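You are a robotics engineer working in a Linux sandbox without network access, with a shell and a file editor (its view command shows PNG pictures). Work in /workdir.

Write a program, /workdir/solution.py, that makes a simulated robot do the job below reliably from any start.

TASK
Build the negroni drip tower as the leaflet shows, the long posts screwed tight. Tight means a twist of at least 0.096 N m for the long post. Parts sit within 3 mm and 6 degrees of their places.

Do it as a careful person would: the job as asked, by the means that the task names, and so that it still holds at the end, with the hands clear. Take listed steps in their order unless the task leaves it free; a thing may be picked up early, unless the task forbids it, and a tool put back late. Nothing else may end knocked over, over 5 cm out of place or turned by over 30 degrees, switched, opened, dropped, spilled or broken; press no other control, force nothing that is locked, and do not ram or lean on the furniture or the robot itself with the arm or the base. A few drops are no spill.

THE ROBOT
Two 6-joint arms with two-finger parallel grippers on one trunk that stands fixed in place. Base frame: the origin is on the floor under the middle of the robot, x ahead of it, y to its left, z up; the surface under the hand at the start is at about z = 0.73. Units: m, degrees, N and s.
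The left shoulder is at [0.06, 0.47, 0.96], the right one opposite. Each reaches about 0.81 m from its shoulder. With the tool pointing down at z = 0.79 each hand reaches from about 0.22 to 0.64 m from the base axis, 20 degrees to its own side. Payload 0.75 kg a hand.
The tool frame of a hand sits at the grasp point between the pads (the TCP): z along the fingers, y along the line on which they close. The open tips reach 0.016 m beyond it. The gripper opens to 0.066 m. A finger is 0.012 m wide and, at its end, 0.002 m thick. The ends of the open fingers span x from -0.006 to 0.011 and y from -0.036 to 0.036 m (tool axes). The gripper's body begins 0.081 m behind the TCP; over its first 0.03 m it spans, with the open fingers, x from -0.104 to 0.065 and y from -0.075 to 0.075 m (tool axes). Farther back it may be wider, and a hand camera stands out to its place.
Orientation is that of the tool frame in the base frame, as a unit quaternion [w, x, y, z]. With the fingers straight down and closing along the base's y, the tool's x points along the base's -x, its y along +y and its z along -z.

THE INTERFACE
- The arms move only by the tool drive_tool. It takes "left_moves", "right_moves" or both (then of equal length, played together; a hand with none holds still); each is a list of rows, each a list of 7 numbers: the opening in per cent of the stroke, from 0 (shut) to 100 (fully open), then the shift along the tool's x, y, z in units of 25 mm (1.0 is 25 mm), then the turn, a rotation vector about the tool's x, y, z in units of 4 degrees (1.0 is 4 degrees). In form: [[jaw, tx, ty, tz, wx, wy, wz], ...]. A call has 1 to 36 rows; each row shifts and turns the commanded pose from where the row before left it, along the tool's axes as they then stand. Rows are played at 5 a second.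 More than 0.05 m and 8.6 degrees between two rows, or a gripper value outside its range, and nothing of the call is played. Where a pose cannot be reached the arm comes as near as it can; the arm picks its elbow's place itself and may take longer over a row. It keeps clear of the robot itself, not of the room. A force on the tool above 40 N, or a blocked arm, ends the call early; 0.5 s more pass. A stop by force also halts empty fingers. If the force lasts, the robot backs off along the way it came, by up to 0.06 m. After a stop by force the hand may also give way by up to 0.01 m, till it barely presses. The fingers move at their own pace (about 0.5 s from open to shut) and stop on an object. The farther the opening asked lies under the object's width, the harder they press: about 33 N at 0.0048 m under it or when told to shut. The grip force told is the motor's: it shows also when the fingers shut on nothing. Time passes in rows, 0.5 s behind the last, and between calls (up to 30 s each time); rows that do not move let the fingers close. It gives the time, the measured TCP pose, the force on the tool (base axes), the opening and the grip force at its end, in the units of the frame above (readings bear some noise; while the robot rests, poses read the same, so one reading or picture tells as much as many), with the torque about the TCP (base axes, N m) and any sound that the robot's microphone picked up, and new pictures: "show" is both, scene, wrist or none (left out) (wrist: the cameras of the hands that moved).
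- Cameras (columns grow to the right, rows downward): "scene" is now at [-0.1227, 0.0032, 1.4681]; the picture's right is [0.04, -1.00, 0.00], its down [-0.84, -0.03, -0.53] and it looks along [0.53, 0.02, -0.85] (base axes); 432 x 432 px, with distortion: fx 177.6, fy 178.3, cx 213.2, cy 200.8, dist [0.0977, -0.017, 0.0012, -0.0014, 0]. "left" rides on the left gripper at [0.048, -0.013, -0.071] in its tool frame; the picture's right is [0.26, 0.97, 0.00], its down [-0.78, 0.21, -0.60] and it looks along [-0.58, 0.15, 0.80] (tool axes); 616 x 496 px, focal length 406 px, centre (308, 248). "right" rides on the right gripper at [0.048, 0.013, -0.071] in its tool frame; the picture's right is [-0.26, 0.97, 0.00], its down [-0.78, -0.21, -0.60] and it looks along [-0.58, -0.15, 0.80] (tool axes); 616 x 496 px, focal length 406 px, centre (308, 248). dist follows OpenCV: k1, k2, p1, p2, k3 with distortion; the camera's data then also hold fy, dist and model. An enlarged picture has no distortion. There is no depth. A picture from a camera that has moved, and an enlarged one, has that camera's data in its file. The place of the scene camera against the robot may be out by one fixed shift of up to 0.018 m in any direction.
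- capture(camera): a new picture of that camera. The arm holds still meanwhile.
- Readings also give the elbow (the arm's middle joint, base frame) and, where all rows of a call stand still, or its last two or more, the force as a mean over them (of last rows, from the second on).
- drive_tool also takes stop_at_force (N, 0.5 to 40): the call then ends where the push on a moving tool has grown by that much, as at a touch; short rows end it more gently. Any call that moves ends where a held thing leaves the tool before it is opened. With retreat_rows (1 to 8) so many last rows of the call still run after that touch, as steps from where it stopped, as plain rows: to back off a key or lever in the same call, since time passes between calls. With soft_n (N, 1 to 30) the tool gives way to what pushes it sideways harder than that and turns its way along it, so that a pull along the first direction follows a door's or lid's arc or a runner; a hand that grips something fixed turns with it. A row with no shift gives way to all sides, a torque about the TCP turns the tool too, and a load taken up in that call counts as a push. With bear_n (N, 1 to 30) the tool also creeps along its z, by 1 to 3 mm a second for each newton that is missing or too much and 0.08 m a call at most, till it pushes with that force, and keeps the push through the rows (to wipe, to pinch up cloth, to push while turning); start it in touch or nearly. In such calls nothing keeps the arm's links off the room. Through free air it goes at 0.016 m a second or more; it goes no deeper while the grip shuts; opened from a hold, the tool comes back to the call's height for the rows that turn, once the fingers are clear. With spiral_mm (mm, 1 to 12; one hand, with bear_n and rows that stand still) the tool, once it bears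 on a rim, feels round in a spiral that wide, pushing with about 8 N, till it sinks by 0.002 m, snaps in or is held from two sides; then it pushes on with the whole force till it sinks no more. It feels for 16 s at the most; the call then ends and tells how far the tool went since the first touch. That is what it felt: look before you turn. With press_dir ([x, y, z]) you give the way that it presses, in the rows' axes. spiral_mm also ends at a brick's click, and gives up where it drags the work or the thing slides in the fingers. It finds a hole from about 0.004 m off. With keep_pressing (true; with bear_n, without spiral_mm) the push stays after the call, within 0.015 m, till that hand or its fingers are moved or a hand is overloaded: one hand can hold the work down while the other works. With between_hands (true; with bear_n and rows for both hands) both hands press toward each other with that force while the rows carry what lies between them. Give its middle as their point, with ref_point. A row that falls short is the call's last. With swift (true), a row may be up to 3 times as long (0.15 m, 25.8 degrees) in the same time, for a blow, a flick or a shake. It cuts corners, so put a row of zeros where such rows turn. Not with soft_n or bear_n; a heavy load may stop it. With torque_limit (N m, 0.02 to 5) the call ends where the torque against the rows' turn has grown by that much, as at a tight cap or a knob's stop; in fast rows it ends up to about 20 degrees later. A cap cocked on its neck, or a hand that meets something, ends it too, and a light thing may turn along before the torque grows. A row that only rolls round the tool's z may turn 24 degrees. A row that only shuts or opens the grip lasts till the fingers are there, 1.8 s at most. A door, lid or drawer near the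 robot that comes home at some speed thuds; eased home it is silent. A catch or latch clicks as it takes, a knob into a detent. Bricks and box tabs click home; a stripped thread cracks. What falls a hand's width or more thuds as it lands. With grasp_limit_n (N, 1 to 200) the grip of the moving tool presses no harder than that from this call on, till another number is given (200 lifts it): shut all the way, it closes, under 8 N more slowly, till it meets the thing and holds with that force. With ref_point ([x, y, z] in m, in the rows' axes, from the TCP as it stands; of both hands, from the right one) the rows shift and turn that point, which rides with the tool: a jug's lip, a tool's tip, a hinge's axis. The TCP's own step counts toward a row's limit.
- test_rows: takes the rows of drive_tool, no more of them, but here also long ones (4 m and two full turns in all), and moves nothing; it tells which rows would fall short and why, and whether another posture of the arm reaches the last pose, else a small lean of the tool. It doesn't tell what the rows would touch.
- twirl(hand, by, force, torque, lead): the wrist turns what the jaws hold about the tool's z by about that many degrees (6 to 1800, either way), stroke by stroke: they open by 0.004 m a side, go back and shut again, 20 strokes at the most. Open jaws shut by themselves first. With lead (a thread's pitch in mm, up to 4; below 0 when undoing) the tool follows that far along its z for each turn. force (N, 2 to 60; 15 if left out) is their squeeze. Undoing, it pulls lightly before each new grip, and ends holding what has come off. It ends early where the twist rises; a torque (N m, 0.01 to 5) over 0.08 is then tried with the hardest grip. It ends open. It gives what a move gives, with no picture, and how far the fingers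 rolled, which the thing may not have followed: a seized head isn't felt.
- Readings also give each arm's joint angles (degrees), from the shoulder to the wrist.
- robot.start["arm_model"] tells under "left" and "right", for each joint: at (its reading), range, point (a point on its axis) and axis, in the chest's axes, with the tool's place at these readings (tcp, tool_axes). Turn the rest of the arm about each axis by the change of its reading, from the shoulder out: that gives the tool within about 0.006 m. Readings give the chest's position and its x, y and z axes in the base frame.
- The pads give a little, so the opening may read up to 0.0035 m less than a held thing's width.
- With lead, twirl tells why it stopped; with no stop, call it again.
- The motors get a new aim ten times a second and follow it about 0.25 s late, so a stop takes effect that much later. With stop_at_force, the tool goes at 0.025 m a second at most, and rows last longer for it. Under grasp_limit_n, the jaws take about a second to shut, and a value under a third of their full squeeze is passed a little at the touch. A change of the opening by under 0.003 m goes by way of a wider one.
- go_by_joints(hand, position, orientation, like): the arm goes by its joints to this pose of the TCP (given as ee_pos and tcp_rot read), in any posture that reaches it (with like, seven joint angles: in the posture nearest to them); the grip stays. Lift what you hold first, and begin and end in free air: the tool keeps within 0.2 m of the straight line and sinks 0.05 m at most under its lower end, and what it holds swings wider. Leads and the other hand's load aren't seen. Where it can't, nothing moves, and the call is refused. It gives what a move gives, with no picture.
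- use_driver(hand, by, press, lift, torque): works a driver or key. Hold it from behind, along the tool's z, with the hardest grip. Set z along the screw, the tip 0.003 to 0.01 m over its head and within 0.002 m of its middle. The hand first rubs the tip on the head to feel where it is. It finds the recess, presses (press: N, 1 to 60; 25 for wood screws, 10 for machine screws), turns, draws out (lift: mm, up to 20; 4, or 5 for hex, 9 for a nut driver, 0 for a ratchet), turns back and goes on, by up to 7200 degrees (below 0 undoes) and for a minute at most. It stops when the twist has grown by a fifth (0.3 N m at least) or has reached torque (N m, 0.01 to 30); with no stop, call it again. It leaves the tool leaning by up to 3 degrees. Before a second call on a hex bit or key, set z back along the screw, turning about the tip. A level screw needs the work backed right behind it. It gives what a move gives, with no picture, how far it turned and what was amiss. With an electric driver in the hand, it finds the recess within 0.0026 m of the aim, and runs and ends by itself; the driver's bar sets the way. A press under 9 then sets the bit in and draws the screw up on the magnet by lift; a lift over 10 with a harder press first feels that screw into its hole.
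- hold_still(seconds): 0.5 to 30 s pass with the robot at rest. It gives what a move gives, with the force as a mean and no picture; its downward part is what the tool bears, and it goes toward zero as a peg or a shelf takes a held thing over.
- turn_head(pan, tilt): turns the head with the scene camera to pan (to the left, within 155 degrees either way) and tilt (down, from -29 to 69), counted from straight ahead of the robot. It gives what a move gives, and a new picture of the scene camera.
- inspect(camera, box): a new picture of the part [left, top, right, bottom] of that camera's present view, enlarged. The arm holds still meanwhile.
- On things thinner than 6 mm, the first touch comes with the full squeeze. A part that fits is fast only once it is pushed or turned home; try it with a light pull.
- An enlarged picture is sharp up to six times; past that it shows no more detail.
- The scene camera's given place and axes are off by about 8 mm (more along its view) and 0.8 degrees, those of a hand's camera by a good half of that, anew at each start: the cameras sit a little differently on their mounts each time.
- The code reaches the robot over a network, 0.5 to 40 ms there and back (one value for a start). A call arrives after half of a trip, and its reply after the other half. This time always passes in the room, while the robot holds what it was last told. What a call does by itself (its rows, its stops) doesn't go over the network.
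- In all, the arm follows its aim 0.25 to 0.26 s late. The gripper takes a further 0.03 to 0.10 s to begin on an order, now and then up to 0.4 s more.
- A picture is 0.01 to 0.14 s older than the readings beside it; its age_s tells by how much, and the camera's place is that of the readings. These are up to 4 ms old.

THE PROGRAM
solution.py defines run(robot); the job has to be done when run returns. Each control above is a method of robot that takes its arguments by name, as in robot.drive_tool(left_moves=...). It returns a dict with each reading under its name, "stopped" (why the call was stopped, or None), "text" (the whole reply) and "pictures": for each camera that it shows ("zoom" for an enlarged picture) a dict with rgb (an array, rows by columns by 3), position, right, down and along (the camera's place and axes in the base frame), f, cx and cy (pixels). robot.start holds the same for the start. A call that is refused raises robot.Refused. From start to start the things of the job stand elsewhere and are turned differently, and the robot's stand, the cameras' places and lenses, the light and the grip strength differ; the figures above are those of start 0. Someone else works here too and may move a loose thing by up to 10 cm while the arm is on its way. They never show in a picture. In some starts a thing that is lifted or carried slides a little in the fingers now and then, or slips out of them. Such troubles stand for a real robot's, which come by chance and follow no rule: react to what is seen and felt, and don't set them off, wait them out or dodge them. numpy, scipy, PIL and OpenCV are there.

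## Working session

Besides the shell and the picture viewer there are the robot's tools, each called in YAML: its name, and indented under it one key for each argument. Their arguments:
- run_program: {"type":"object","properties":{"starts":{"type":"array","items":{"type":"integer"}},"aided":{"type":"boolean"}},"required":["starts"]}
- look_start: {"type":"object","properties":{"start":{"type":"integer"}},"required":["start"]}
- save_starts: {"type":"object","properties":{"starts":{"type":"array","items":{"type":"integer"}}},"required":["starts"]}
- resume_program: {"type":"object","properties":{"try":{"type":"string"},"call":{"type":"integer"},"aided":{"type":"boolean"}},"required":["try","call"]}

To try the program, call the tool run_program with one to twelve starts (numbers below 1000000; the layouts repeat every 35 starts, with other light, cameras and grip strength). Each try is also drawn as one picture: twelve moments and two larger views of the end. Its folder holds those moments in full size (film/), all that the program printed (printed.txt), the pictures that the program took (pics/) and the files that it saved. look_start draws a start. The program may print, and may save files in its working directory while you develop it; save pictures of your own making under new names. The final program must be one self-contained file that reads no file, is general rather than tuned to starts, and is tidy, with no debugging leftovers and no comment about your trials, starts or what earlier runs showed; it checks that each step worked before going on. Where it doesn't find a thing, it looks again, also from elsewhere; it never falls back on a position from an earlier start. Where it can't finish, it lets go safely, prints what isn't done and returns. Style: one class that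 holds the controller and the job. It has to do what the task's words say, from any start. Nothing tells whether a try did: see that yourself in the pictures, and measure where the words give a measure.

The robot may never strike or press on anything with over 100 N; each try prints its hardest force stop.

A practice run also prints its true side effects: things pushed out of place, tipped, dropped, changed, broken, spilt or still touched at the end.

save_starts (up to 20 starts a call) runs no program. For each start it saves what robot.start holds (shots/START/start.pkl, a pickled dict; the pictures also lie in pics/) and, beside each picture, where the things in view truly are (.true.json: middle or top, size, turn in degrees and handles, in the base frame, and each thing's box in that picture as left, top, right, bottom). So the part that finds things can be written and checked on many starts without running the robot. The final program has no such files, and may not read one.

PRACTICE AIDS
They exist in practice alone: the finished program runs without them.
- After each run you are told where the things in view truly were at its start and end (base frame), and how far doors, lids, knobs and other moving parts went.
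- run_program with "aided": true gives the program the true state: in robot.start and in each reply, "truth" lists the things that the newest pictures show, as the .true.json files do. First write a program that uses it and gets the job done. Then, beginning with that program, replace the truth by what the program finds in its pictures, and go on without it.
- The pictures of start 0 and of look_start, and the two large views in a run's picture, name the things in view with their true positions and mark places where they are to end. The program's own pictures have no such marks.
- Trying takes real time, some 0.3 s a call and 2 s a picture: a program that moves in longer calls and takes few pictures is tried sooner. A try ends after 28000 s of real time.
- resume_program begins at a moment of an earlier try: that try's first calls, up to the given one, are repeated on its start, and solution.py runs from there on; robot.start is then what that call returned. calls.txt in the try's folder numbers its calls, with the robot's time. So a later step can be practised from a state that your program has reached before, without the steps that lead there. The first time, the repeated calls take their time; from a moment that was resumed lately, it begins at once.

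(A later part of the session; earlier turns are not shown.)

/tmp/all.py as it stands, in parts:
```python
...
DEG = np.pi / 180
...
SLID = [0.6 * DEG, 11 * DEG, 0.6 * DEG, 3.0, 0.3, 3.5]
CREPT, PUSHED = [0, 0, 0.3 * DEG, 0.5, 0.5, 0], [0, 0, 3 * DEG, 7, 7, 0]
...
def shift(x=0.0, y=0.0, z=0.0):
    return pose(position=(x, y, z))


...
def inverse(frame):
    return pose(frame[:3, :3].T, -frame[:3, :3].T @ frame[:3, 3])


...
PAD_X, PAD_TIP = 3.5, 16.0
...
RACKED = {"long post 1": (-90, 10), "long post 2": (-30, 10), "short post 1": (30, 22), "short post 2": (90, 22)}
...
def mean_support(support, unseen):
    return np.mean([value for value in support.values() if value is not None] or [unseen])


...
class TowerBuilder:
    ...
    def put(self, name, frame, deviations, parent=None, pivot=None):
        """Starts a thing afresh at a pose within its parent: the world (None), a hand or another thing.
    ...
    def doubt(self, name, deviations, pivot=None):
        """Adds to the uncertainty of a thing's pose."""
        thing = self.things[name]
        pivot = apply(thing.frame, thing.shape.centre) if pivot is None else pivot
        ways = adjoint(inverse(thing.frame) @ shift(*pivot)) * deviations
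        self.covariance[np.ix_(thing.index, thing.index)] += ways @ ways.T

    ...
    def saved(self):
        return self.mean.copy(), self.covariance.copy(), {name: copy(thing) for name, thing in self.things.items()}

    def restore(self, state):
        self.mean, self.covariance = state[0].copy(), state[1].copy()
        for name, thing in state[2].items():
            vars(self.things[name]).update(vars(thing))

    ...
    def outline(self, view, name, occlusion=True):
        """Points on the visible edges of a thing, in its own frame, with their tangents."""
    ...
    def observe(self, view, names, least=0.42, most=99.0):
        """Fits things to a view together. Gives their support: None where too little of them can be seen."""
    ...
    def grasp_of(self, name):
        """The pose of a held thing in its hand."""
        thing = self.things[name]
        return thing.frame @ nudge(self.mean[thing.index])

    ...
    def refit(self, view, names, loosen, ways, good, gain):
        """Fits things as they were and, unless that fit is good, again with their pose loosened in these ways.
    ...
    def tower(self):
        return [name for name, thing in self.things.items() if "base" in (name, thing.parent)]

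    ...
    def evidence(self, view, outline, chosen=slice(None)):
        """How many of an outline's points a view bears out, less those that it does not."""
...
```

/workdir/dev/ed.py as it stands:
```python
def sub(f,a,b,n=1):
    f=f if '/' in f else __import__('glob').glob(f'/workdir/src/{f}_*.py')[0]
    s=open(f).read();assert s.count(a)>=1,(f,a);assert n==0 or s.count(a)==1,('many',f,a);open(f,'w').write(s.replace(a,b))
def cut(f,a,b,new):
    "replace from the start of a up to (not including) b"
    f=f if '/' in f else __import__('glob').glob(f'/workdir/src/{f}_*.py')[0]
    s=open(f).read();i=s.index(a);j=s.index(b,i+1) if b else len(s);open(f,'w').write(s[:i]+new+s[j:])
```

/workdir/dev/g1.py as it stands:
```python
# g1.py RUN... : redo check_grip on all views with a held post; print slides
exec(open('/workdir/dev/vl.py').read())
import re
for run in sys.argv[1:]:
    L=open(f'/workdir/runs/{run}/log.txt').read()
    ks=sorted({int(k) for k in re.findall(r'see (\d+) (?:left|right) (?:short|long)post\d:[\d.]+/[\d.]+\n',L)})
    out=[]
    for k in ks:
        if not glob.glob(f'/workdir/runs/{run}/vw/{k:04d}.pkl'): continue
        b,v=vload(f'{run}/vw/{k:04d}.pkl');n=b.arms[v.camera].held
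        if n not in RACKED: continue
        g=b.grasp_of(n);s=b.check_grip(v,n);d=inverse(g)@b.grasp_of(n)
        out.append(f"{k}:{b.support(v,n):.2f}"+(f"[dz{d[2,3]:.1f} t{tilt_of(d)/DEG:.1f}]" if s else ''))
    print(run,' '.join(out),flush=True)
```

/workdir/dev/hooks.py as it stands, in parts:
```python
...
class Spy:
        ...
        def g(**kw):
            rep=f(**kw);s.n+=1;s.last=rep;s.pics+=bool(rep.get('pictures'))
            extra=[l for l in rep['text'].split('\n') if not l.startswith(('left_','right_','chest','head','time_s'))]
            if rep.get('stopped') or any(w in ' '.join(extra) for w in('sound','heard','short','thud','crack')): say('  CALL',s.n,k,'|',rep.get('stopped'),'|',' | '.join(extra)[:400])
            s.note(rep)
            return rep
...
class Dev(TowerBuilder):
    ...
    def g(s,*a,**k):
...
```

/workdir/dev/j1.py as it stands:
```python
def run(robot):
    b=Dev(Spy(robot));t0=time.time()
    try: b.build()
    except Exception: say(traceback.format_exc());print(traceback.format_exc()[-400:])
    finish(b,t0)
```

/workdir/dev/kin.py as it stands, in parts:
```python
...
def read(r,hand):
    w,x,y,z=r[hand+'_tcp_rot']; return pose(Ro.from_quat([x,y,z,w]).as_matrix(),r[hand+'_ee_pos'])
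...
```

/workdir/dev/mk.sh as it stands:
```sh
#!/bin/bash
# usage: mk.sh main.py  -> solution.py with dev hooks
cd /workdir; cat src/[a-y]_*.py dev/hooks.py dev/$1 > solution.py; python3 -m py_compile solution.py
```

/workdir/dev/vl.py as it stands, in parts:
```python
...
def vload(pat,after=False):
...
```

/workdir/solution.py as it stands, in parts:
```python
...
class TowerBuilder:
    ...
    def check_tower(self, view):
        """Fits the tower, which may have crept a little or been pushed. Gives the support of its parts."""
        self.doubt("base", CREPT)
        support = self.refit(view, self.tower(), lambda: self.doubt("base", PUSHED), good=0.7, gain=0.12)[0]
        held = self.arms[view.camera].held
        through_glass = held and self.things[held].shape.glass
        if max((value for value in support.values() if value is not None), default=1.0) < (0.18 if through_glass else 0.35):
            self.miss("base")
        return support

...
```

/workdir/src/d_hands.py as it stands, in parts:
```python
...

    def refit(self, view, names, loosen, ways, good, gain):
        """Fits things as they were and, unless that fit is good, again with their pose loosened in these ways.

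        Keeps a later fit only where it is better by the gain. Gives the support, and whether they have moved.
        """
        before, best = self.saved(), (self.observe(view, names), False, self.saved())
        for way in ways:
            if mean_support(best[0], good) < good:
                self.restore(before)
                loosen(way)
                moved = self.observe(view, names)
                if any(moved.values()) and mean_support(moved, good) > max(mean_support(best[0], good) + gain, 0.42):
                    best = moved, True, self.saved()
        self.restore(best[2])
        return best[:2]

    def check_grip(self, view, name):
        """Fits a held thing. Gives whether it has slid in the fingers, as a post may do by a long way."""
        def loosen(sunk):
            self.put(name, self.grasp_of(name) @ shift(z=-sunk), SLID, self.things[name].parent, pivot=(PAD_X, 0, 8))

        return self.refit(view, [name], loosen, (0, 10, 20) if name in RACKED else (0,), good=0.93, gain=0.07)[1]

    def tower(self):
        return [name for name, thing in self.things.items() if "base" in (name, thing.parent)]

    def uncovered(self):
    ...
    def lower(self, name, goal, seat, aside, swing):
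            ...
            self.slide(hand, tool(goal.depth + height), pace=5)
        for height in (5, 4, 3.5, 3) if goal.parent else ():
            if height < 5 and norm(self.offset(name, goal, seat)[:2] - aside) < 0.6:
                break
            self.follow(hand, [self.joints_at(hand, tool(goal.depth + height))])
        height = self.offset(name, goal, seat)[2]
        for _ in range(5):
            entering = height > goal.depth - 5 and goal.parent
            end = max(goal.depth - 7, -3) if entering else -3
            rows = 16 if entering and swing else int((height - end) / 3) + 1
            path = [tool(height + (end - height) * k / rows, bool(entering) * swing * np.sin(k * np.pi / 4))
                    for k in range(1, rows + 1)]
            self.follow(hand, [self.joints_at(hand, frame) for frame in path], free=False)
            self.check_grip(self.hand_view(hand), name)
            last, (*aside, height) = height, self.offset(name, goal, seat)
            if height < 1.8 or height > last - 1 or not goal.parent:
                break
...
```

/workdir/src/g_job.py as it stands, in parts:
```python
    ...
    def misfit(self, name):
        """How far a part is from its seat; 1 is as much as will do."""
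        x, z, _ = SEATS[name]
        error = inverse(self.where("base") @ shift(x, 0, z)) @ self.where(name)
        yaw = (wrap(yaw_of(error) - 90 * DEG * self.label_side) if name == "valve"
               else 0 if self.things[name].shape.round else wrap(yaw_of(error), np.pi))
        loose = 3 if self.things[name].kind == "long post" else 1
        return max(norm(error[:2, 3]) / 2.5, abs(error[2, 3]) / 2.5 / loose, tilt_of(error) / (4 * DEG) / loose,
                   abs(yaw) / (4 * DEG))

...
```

View /tmp/b.png

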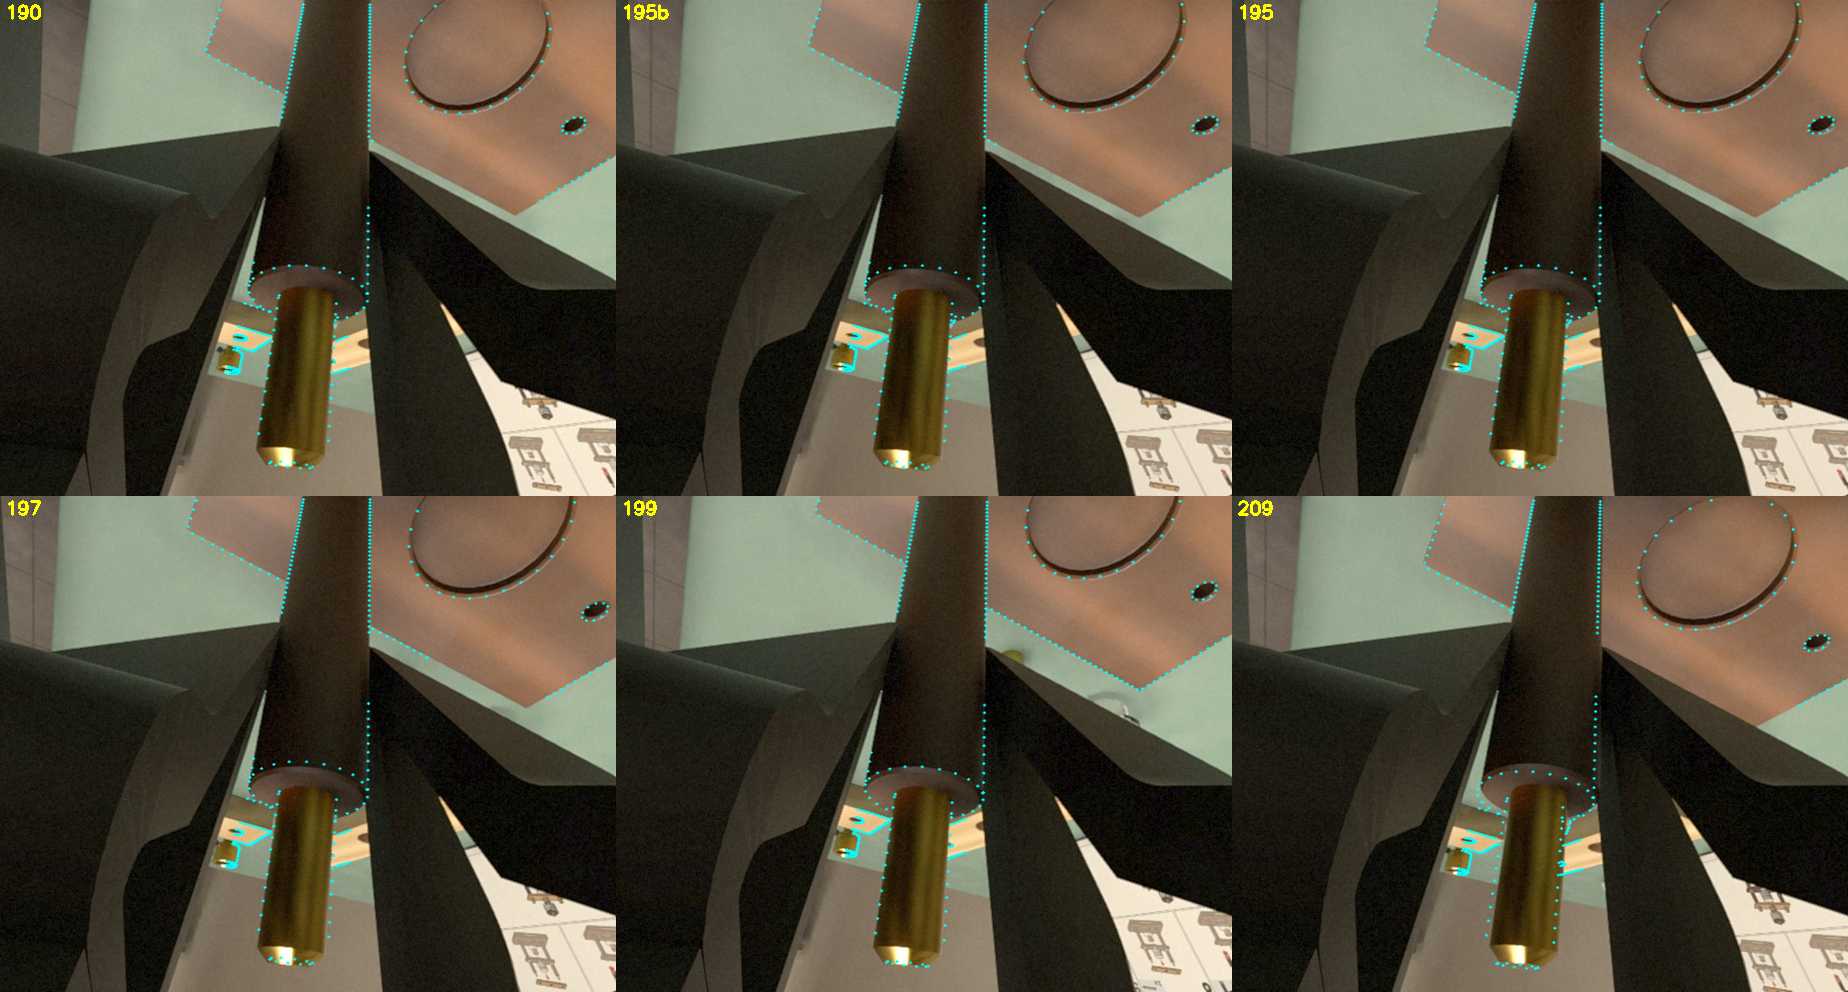

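```bash
cd /workdir && cp /tmp/src_v13/d_hands.py src/d_hands.py && cat > dev/g2.py <<'E'
exec(open('/workdir/dev/vl.py').read())
import re
for run in sys.argv[1:]:
    L=open(f'/workdir/runs/{run}/log.txt').read()
    ks=sorted({int(k) for k in re.findall(r'see (\d+) (?:left|right) (?:short|long)post\d:[\d.]+/[\d.]+\n',L)})
    out=[]
    for k in ks:
        if not glob.glob(f'/workdir/runs/{run}/vw/{k:04d}.pkl'): continue
        b,v=vload(f'{run}/vw/{k:04d}.pkl');n=b.arms[v.camera].held
        if n not in RACKED: continue
        def ends():
            o=b.outline(v,n);c=np.abs(o.tangents[:,2])<.5;return b.evidence(v,o,c),c.sum()
        b.check_grip(v,n);g=b.grasp_of(n);st=b.saved();e0=ends();R=[]
        for sunk in (10,20):
            b.restore(st);b.put(n,g@shift(z=-sunk),SLID,v.camera,pivot=(PAD_X,0,8));s=b.observe(v,[n])[n];d=inverse(g)@b.grasp_of(n)
            if abs(d[2,3])>4: R.append((*ends(),d[2,3],s or 0))
        out.append(f"{k}{n[0]}:{e0[0]:.0f}/{e0[1]}"+(("[%.0f/%d dz%.0f %.2f]"%max(R)) if R and max(R)[0]>e0[0]-4 else ''))
    print(run,' '.join(out),flush=True)
E
(OMP_NUM_THREADS=1 python3 dev/g2.py 046_start8{0,1,2,3} > /tmp/g1a.txt & OMP_NUM_THREADS=1 python3 dev/g2.py 046_start8{4,5,6,7,8,9} > /tmp/g1b.txt; wait); cat /tmp/g1a.txt /tmp/g1b.txt
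```

```text
046_start80 156l:14/39 158l:14/38 160l:14/38 165l:14/38 238l:14/44 240l:14/44 242l:16/44 246l:19/44 457s:32/66 460s:31/66 462s:31/66 469s:30/66 471s:31/66 483s:34/68 486s:34/68 488s:34/68 495s:32/68 497s:32/68
046_start81 162l:17/43 164l:12/44 166l:13/44 173l:12/44 234l:9/41 236l:11/41 238l:10/41 245l:15/43 507s:33/66 509s:31/66 511s:30/66 517s:31/66 519s:30/66 529s:33/68 532s:33/68 534s:33/68 541s:29/68 543s:29/68
046_start82 196l:16/33 198l:16/33[13/43 dz-6 0.86] 200l:16/33 207l:14/33 262l:15/32 264l:15/32 266l:15/32 270l:12/32[8/30 dz-9 0.83] 484s:29/68 487s:33/68 490s:34/68 494s:29/68[25/60 dz-18 0.86] 496s:29/68 506s:13/68[39/78 dz-19 0.99] 509s:29/68[38/77 dz-19 0.96] 511s:25/68[37/78 dz-18 0.95] 517s:21/68[31/63 dz-20 0.91] 519s:22/57[30/63 dz-20 0.93] 521s:24/57[30/63 dz-19 0.97] 529s:21/57[28/58 dz-17 0.98] 531s:26/63[28/57 dz-17 0.98] 534s:26/69[33/64 dz-18 0.99] 542s:19/57[27/57 dz-15 0.97] 544s:21/57[30/60 dz-18 0.97] 547s:14/57[28/59 dz-18 0.96] 555s:28/66[28/57 dz-17 0.98] 557s:24/55[26/55 dz-18 0.97] 559s:23/57[29/58 dz-17 0.95] 562s:30/65[29/58 dz-16 0.93] 570s:21/54[28/57 dz-18 0.91] 572s:17/65[28/55 dz-16 0.93] 574s:23/54[28/58 dz-17 0.95] 577s:23/65[28/57 dz-17 0.91] 583s:24/54[22/54 dz-18 0.95] 585s:23/53[23/52 dz-17 0.96] 587s:27/59[26/56 dz-17 0.90] 590s:22/51[22/55 dz-18 0.89] 598s:18/51[22/53 dz-19 0.90] 600s:31/68 603s:20/68[23/54 dz-17 0.91] 611s:21/52[20/42 dz-18 1.00] 613s:18/42[14/43 dz-11 0.92] 615s:17/42[18/38 dz-18 0.96] 617s:16/43[16/37 dz-18 0.95] 624s:12/35[13/26 dz-18 0.99] 626s:11/34[14/29 dz-18 0.97] 628s:13/35[13/28 dz-18 0.96] 632s:12/34[16/32 dz-18 0.99] 634s:12/35[10/26 dz-11 0.94] 636s:10/30[12/23 dz-17 0.99] 638s:9/29[9/16 dz-17 0.99] 645s:9/27[8/16 dz-17 1.00] 647s:8/22[7/16 dz-18 0.98] 649s:7/22[7/15 dz-18 0.99]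 651s:7/22[7/15 dz-18 0.99] 658s:10/21[7/16 dz-20 1.00] 663s:7/21[7/26 dz-10 0.91] 665s:7/21[5/14 dz-11 0.97] 668s:7/19[8/15 dz-12 1.00] 670s:7/19[6/13 dz-10 0.99] 673s:7/19[6/13 dz-10 0.96] 675s:7/19[9/20 dz-7 0.97] 678s:7/19[8/17 dz-8 0.96] 702s:33/65 705s:30/65 707s:31/65[27/73 dz-19 0.83] 713s:31/65 715s:31/65
046_start83 117l:15/45 119l:17/45 121l:16/45 128l:15/45 186l:17/36 188l:16/36 190l:16/36 197l:16/34 199l:13/33 411s:28/68 414s:28/68 416s:28/68 423s:28/68 425s:32/68 439s:27/57 442s:27/57 444s:27/57 448s:29/58 450s:26/57
046_start84 185l:12/31 188l:10/31[7/27 dz-16 0.85] 190l:11/31[7/27 dz-17 0.88] 195l:7/31[8/27 dz-16 0.84] 197l:13/31 199l:15/31 202l:14/31 209l:10/31[8/28 dz-15 0.85] 268l:13/31 270l:12/31 272l:13/31 279l:13/31 521s:33/66 524s:30/66 526s:30/66 530s:29/66 532s:31/66 543s:30/63 546s:29/63 548s:28/63[25/76 dz-16 0.79] 553s:31/63 555s:31/63
046_start85 132l:14/32 135l:14/32[11/41 dz-10 0.83] 137l:13/32[10/43 dz-8 0.82] 144l:12/32[10/40 dz-7 0.88] 208l:15/31 210l:15/31 212l:14/31 216l:13/31 442s:34/66 445s:31/66 447s:32/66 454s:29/66 456s:28/66[25/59 dz-18 0.91] 469s:31/66 472s:32/66 474s:32/66 478s:32/66 480s:29/66
046_start86 135l:15/44 137l:20/44 140l:19/44 147l:19/44 214l:13/35 216l:15/34 219l:14/34 226l:12/34 422s:33/68 425s:32/68 427s:32/68 432s:25/56 434s:22/56 436s:16/33[15/38 dz-23 0.86] 449s:17/54[21/59 dz-18 0.72] 452s:22/54 454s:23/54[20/60 dz-17 0.79] 459s:25/54 461s:24/54
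046_start87 124l:13/33 126l:12/33 128l:11/33 135l:15/33 209l:16/36 212l:15/36 214l:17/36 219l:15/34 457s:33/68 460s:33/68 462s:33/68 466s:32/68 468s:32/68 481s:33/68 484s:33/68 486s:33/68 493s:33/68 495s:31/68 497s:32/68
046_start88 159l:15/43 161l:15/43 163l:15/43 170l:14/43 226l:17/43 228l:18/43 230l:18/43 237l:16/43 441s:34/66 444s:32/66 446s:31/66 451s:29/66 453s:31/66 455s:32/66 457s:32/66 464s:33/66 466s:31/66 468s:30/66 470s:30/66 474s:34/66 476s:35/66 478s:31/66 488s:33/66 491s:32/66 493s:31/66 497s:33/66 499s:34/66
046_start89 183l:9/27[6/26 dz-16 0.83] 185l:9/28 187l:10/27[6/26 dz-15 0.85] 191l:9/27[6/26 dz-16 0.82] 268l:14/38 271l:13/38 273l:12/38 280l:13/37 480s:31/68 483s:31/68 485s:32/68 491s:22/44 493s:17/36 506s:36/68 509s:34/68 511s:34/68 518s:30/68 520s:30/68
```

```bash
cd /workdir && cat > /tmp/e2.py <<'E'
exec(open('/workdir/dev/ed.py').read())
cut('d','    def refit(self','    def tower(self)','''    def refit(self, view, names, loosen, ways, good, gain):
        """Fits things as they were and, unless that fit is good, again with their pose loosened in these ways.

        Each way comes with the least support that it needs, and has to do better by the gain.
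        Gives the support, and whether the things have moved.
        """
        before, best = self.saved(), (self.observe(view, names), False, self.saved())
        for way, least in ways:
            if mean_support(best[0], good) < good:
                self.restore(before)
                loosen(way)
                moved = self.observe(view, names)
                if any(moved.values()) and mean_support(moved, good) > max(mean_support(best[0], good) + gain, least):
                    best = moved, True, self.saved()
        self.restore(best[2])
        return best[:2]

    def check_grip(self, view, name):
        """Fits a held thing. Gives whether it has slid in the fingers, as a post may do by a long way."""
        def loosen(sunk):
            self.put(name, self.grasp_of(name) @ shift(z=-sunk), SLID, self.things[name].parent, pivot=(PAD_X, 0, 8))

        ways = [(0, 0.42)] + [(10, 0.9), (20, 0.9)] * (name in RACKED)
        return self.refit(view, [name], loosen, ways, good=0.93, gain=0.07)[1]

''')
sub('d','''self.refit(view, self.tower(), lambda: self.doubt("base", PUSHED), good=0.7, gain=0.12)[0]''','''self.refit(view, self.tower(), lambda way: self.doubt("base", way), [(PUSHED, 0.42)], good=0.7, gain=0.12)[0]''')
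sub('g','''                   abs(yaw) / (4 * DEG))''','''                   abs(yaw) / (3.2 * DEG))''')
E
python3 /tmp/e2.py; (OMP_NUM_THREADS=1 python3 dev/g1.py 046_start8{0,1,2,3} > /tmp/g1a.txt & OMP_NUM_THREADS=1 python3 dev/g1.py 046_start8{4,5,6,7,8,9} > /tmp/g1b.txt; wait); cat /tmp/g1a.txt /tmp/g1b.txt | tr ' ' '\n' | grep "start\|dz-[0-9][0-9]\|dz-[4-9]" | tr '\n' ' '; python3 dev/lint.py
for a in "83 finial 1" "86 finial 1"; do set -- $a; awk -v p="install..$2 $3" '$0~p{f=1} f{print; n++} n>36{exit}' runs/046_start$1/log.txt | cut -c1-150; done
```

```text
046_start80 046_start81 046_start82 506:0.91[dz-19.7 509:0.96[dz-18.1 511:0.89[dz-17.6 517:0.89[dz-19.7 519:0.94[dz-19.6 521:0.97[dz-19.6 529:0.95[dz-16.7 531:0.92[dz-16.9 534:0.97[dz-16.5 542:0.98[dz-17.3 544:0.95[dz-18.9 547:0.98[dz-18.3 555:0.97[dz-15.1 559:0.98[dz-18.0 572:0.98[dz-15.8 574:0.93[dz-18.0 577:0.92[dz-17.3 585:0.95[dz-15.2 587:0.97[dz-17.7 603:0.89[dz-17.3 611:0.99[dz-16.9 615:0.96[dz-18.4 617:0.95[dz-18.3 624:0.99[dz-18.2 626:0.97[dz-17.9 628:0.96[dz-17.9 632:0.98[dz-17.7 634:0.94[dz-10.9 636:0.99[dz-17.5 638:0.99[dz-17.3 645:0.99[dz-16.8 647:0.98[dz-16.9 649:0.98[dz-18.3 651:1.00[dz-18.2 663:1.00[dz-20.2 665:1.00[dz-20.6 046_start83 046_start84 046_start85 046_start86 046_start87 046_start88 046_start89 undefined set()
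no attr set() unused methods set()
unused top set() lines 2439 long 0
install['finial 1'] call 482 t=1151.1 cpu=154
  go 484 l 45 q [ -5 -21 114   0  87   0] err [ 0.65  0.28 -0.38] 0.45 F [4.9 0.5 3.2] gap 65.9
  go 485 r 33 q [34 30 98 -3 41 20] err [-0.58  0.69 -0.64] 0.28 F [-6.1 -3.8  3.3] gap 33.1
  see 486 right finial1:0.70/0.8
  see 486 right longblock:0.66/0.0
  go 487 r 3 q [34 33 97 -3 38 20] err [-0.18  0.83 -0.42] 0.19 F [-5.6 -3.5  2.6] gap 33.1
  go 488 r 5 q [33 39 96 -4 35 21] err [1.25 0.01 1.29] 0.27 F [-3.7 -2.1  3.1] gap 33.1
  go 489 r 1 q [33 39 96 -4 35 21] err [1.37 0.02 0.38] 0.14 F [-2.5 -0.4  2.4] gap 33.1
  go 490 r 1 q [33 39 96 -4 35 21] err [0.87 1.32 0.38] 0.34 F [ 3.9  1.9 -4.1] gap 33.1
  go 491 r 1 q [33 39 96 -4 35 21] err [1.47 0.72 0.47] 0.29 F [ 7.1  5.5 -5. ] gap 33.1
  go 493 r 6 q [33 34 96 -3 39 20] err [-0.69 -0.62 -2.99] 0.24 F [ 2.1  2.1 -6.8] gap 16.8
  held right tilt 10 gap 16.8 cost 6
  see 494 right finial1:0.85/0.2
  see 494 right finial1:0.96/0.7
  slid 494 finial 1 [5.8 1.5 20.7 y-165 t174.8]
!! call 494 install['finial 1'] Failure the finial 1 cannot be set down as it is held ['install', 'place', 'hover']
withdraw[] call 494 t=1179.7 cpu=154
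put_down['finial 1'] call 496 t=1181.5 cpu=154
  see 497 right finial1:0.93/0.1
  go 498 r 10 q [ 46  31 105   3  37  -2] err [ 0.49 -0.46 -1.45] 0.07 F [ 6.4  6.6 -6. ] gap 16.8
  see 499 right finial1:0.91/0.1
  see 499 right finial1:0.94/0.4
  go 500 r 2 q [ 46  32 105   3  36  -2] err [-0.4  -0.69  0.56] 0.17 F [-4.5 -4.5  3.1] gap 16.8
  go 501 r 6 q [ 46  34 105   3  34  -2] err [1.09 0.85 4.41] 0.31 F [-6.  -5.4 10.9] gap 16.8
  see 502 right finial1:0.89/0.1
  see 502 right finial1:0.96/0.5
  lower 502 finial 1 1.4
  go 504 r 8 q [ 46  26 106   3  42  -2] err [0.36 1.19 0.3 ] 0.18 F [ 4.5  5.  -4. ] gap 32.8
  see 505 right finial1:0.75/0.1
  see 505 right valve:0.74/0.2
  go 506 r 32 q [ -5 -21 114   0  87   0] err [-0.25  1.42 -0.08] 0.68 F [7.  1.1 1.4] gap 32.8
survey[] call 506 t=1201.4 cpu=155
  see 517 scene base:0.98/0.7
  see 517 scene finial1:0.60/0.0
  see 517 scene finial2:0.56/0.0
  see 517 scene valve:0.60/0.0
  see 517 scene reservoir:0.54/0.0
install['finial 1'] call 486 t=1185.5 cpu=146
  go 488 l 44 q [ 45  29 103 -26  44  95] err [ 4.07 -1.46  1.65] 0.71 F [-5.2  4.4  2.8] gap 33.0
  see 489 left finial1:0.77/0.3
  see 489 left rack:1.00/0.0
  go 490 l 3 q [ 44  32 103 -28  42  96] err [-0.11 -1.91  0.99] 0.31 F [ 0.7 -0.7  3.3] gap 33.0
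  go 491 l 5 q [ 43  37 102 -30  38  98] err [ 1.74 -1.84  0.19] 0.46 F [-5.5  4.9  2.2] gap 33.0
  go 492 l 1 q [ 43  37 102 -30  38  98] err [ 1.12 -0.33  0.3 ] 0.14 F [ 5.  -4.5 -5.2] gap 33.0
  go 493 l 1 q [ 43  37 102 -30  38  98] err [ 1.02 -0.13  0.4 ] 0.14 F [ 4.9 -4.2 -5.2] gap 33.0
  go 494 l 1 q [ 43  37 102 -30  38  98] err [ 0.82 -0.03  0.5 ] 0.25 F [ 5.2 -5.1 -5.2] gap 33.0
  go 496 l 6 q [ 42  32 102 -27  41  94] err [-3.03  2.03 -3.47] 0.49 F [ 4.6 -5.  -5.8] gap 16.8
  held left tilt 20 gap 16.8 cost 6
  see 497 left finial1:0.81/0.5
  see 497 left finial1:0.97/1.6
  slid 497 finial 1 [0.6 -0.0 23.0 y-150 t158.6]
  go 499 l 36 q [52 28 60 -4 69 16] err [ 0.52  0.11 -1.1 ] 0.21 F [-7.3  9.5 -3.9] gap 16.8
  see 500 left finial1:0.92/0.4
  see 500 left finial1:0.92/0.9
  see 500 left shortpost1:0.74/0.2 paleshelf:0.86/0.2
  go 501 l 2 q [52 28 62 -5 67 17] err [-0.58  2.37 -2.58] 0.44 F [ 10.  -12.6   2.4] gap 16.7
  see 502 left finial1:0.78/0.1
  see 502 left finial1:0.94/0.9
  slid 502 finial 1 [3.3 1.5 22.1 y-150 t168.0]
  see 502 left shortpost1:0.68/0.3 paleshelf:0.82/0.2
  go 503 l 6 q [51 38 41 -2 86 15] err [-0.94 -0.2  -0.56] 0.35 F [-8.8 11.9 -5.9] gap 16.7
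  go 504 l 3 q [51 38 45 -2 84 15] err [-0.86 -0.49 -7.85] 0.85 F [ 2.6 -3.4  3.4] gap 16.7
  go 505 l 1 q [51 38 45 -2 83 15] err [-0.96  0.41 -1.65] 0.34 F [  9.6 -12.8   1.8] gap 16.7
  go 506 l 1 q [51 38 45 -2 83 15] err [-0.56  0.92 -0.45] 0.34 F [-0.7  0.  -5.5] gap 16.7
  go 507 l 1 q [51 38 45 -2 83 15] err [-0.36  0.82  1.35] 0.11 F [-2.3  2.2 -5.7] gap 16.7
  go 508 l 1 q [51 38 46 -2 83 15] err [ 0.44 -0.48 -3.45] 0.11 F [ 3.  -4.7  3.8] gap 16.7
  go 509 l 16 q [51 37 48 -2 81 15] err [ 0.22 -0.77  2.95] 0.09 F [-10.3  12.   -5.7] gap 16.7
  see 510 left finial1:0.94/0.2
  go 511 l 16 q [51 37 49 -2 80 15] err [ 0.61 -0.19  2.42] 0.13 F [ 1.6 -2.5  0.9] gap 16.7
  see 512 left finial1:0.92/0.1
  see 512 left finial1:0.93/0.5
  lower 512 finial 1 7.2
  go 513 l 3 q [51 38 43 -2 85 15] err [-0.08  0.07  2.11] 0.26 F [-9.1 12.2 -5.8] gap 16.7
  see 514 left finial1:0.96/0.1
```

```bash
cd /workdir && cat > /tmp/e3.py <<'E'
exec(open('/workdir/dev/ed.py').read())
sub('d','end = max(goal.depth - 7, -3) if entering else -3','end = max(min(goal.depth, height) - 7, -3) if entering else -3')
E
python3 /tmp/e3.py; for a in "87 302" "88 112"; do set -- $a; grep -B14 -A2 "^!! call $2" runs/046_start$1/log.txt | cut -c1-170; grep -A60 "^!! call $2" runs/046_start$1/log.txt | grep "  ex " | head -3; done; grep -B8 "^!! call 545" runs/046_start83/log.txt | cut -c1-170;  grep -A60 "^!! call 545" runs/046_start83/log.txt | grep "  ex " | head -3;  grep "  ex .*finial" runs/046_start83/log.txt;  grep "  ex .*funnel" runs/046_start87/log.txt;grep "  ex .*finial" runs/046_start88/log.txt
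```

```text
  lower 288 flask 0.4
  go 290 l 8 q [60 30 80  1 68 10] err [-1.35  1.14 -0.61] 0.24 F [ 0.6 -1.1 -5.1] gap 38.8
  see 291 left base:0.85/0.3 longpost2:0.99/0.4 flask:0.70/1.1
  seat 291 flask [305  41 783] err[0 0 0] t0/0
install['funnel'] call 291 t=758.5 cpu=130
  go 293 l 39 q [ -5 -21 114   0  87   0] err [ 1.15 -0.32  0.42] 0.54 F [ 6.4 -0.3  1.9] gap 38.8
  go 294 r 31 q [ 8 39 78  3 52 -7] err [-1.11  0.56  2.51] 0.16 F [-9.1 -1.5  1.9] gap 45.6
  see 295 right funnel:0.84/0.2
  see 295 right longblock:0.86/0.0
  go 296 r 3 q [ 8 42 77  3 50 -7] err [-1.92  1.48  1.49] 0.30 F [-8.8 -1.5  2.3] gap 45.6
  go 297 r 5 q [ 8 47 76  3 47 -7] err [ 1.3   2.02 -0.39] 0.17 F [-9.2 -1.4  2. ] gap 45.6
  go 298 r 1 q [ 8 47 76  3 47 -7] err [-0.01  2.31 -1.59] 0.61 F [ 9.5  2.  -5.2] gap 45.6
  go 299 r 1 q [ 8 47 76  3 47 -7] err [ 0.19  2.21 -0.99] 0.61 F [10.3  2.  -4.7] gap 45.6
  go 300 r 1 q [ 8 47 76  3 47 -7] err [-0.41  0.81 -0.89] 0.50 F [10.9  1.4 -4.5] gap 45.6
!! call 302 pick['funnel'] Failure the funnel is not where it was ['pick', 'grip', 'miss']
withdraw[] call 302 t=784.6 cpu=130
  go 306 r 33 q [ -5 -21 114   0  87   0] err [ 0.15 -0.78 -1.18] 0.46 F [ 5.7 -0.9  1.6] gap 57.8
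  ex 319 funnel [ 500 -385  746] err[-2 -3  0] t0/0
  go 98 l 49 q [-14  29 109   8  36 -37] err [-0.37  1.62  0.36] 0.34 F [2.5 0.5 3.6] gap 45.6
  see 99 left spreader:0.98/0.1
  go 100 l 2 q [-14  30 109   8  35 -37] err [-2.14 -0.63 -0.97] 0.65 F [-2.5 -0.2  1.5] gap 45.6
  go 101 l 5 q [-14  32 109   8  33 -37] err [-0.19  0.25  2.61] 0.37 F [-5.8 -1.4 11.2] gap 45.6
  see 102 left spreader:1.00/0.0
  lower 102 spreader -0.4
  go 104 l 8 q [-15  23 110   7  40 -36] err [ 0.39  0.62 -0.25] 0.32 F [ 7.5  1.3 -4.2] gap 61.5
  see 105 left spreader:0.97/0.2
relocate['finial 2'] call 105 t=391.4 cpu=102
  go 107 l 38 q [63 40 79 -1 52  3] err [ 0.25 -0.78  0.11] 0.39 F [-4.4  8.4  1.9] gap 33.6
  see 108 left finial2:0.88/1.0
  see 108 left leaflet:0.33/0.1 longblock:0.95/0.1 smallblock:0.97/0.1 funnel:0.92/0.3 chamber:0.35/0.0 basket:0.65/0.1
  go 109 l 3 q [63 43 78 -1 50  3] err [ 1.14 -0.36  0.39] 0.07 F [-3.8  9.5  3.3] gap 33.6
  go 110 l 5 q [63 48 76 -2 47  3] err [ 0.32 -0.14  0.45] 0.11 F [-4.9  8.3  3.6] gap 33.6
!! call 112 pick['finial 2'] Failure the finial 2 is not where it was ['pick', 'grip', 'miss']
withdraw[] call 112 t=411.9 cpu=107
  go 116 l 9 q [63 40 79 -2 52  3] err [-0.45 -0.56 -0.06] 0.36 F [  6.7 -11.4  -3.9] gap 45.0
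  ex 131 finial 2 [359 -53 743] err[ 2 -2  0] t0/0
  go 541 r 8 q [67 36 41  2 92 -4] err [ 0.07  0.96 -3.82] 0.20 F [-4.5 -9.9 -5.2] gap 32.8
  see 542 right base:0.95/0.0 flask:0.37/0.0 darkshelf:0.56/0.0 chamber:0.24/0.0 basket:0.60/0.0 shortpost1:0.82/0.0 paleshelf:0.81/0.1 finial1:0.79/1.1
  see 542 right base:0.95/0.1 flask:0.43/0.3 darkshelf:0.58/0.1 chamber:0.19/0.1 basket:0.59/0.1 shortpost1:0.83/0.1 paleshelf:0.81/0.1 finial1:0.77/1.1
  seat 542 finial 1 [284  47 977] err[5 0 0] t0/0
install['finial 2'] call 542 t=1254.4 cpu=162
  go 544 r 47 q [  41   37   95   51   41 -100] err [-1.14 -0.29 -2.33] 0.32 F [-0.9 -0.1  3.1] gap 32.8
  see 545 right finial2:0.37/0.0
  see 545 right base:0.67/0.3 shelfrest:0.63/0.1 flask:0.41/0.3 funnel:0.44/0.3 valve:0.71/0.2 lid:0.41/0.1
!! call 545 pick['finial 2'] Failure the finial 2 is not where it was ['pick', 'look_before', 'miss']
  ex 566 finial 2 [366 -21 743] err[2 0 0] t0/0
  ex 60 finial 1 [ 471 -210  743] err[ 3 -2  0] t0/0
  ex 84 finial 2 [367 -21 743] err[3 0 0] t0/0
  ex 566 finial 2 [366 -21 743] err[2 0 0] t0/0
  ex 58 funnel [ 599 -386  746] err[-2 -4  0] t0/0
  ex 319 funnel [ 500 -385  746] err[-2 -3  0] t0/0
  ex 74 finial 1 [535 -51 743] err[ 2 -3  0] t0/0
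  ex 76 finial 2 [306 -14 743] err[ 3 -2  0] t0/0
  ex 131 finial 2 [359 -53 743] err[ 2 -2  0] t0/0
```

```bash
cd /workdir && python3 dev/lint.py; dev/mk.sh j1.py; rm -rf /tmp/src_v14; cp -r src /tmp/src_v14
```

```text
undefined set()
no attr set() unused methods set()
unused top set() lines 2439 long 0
```

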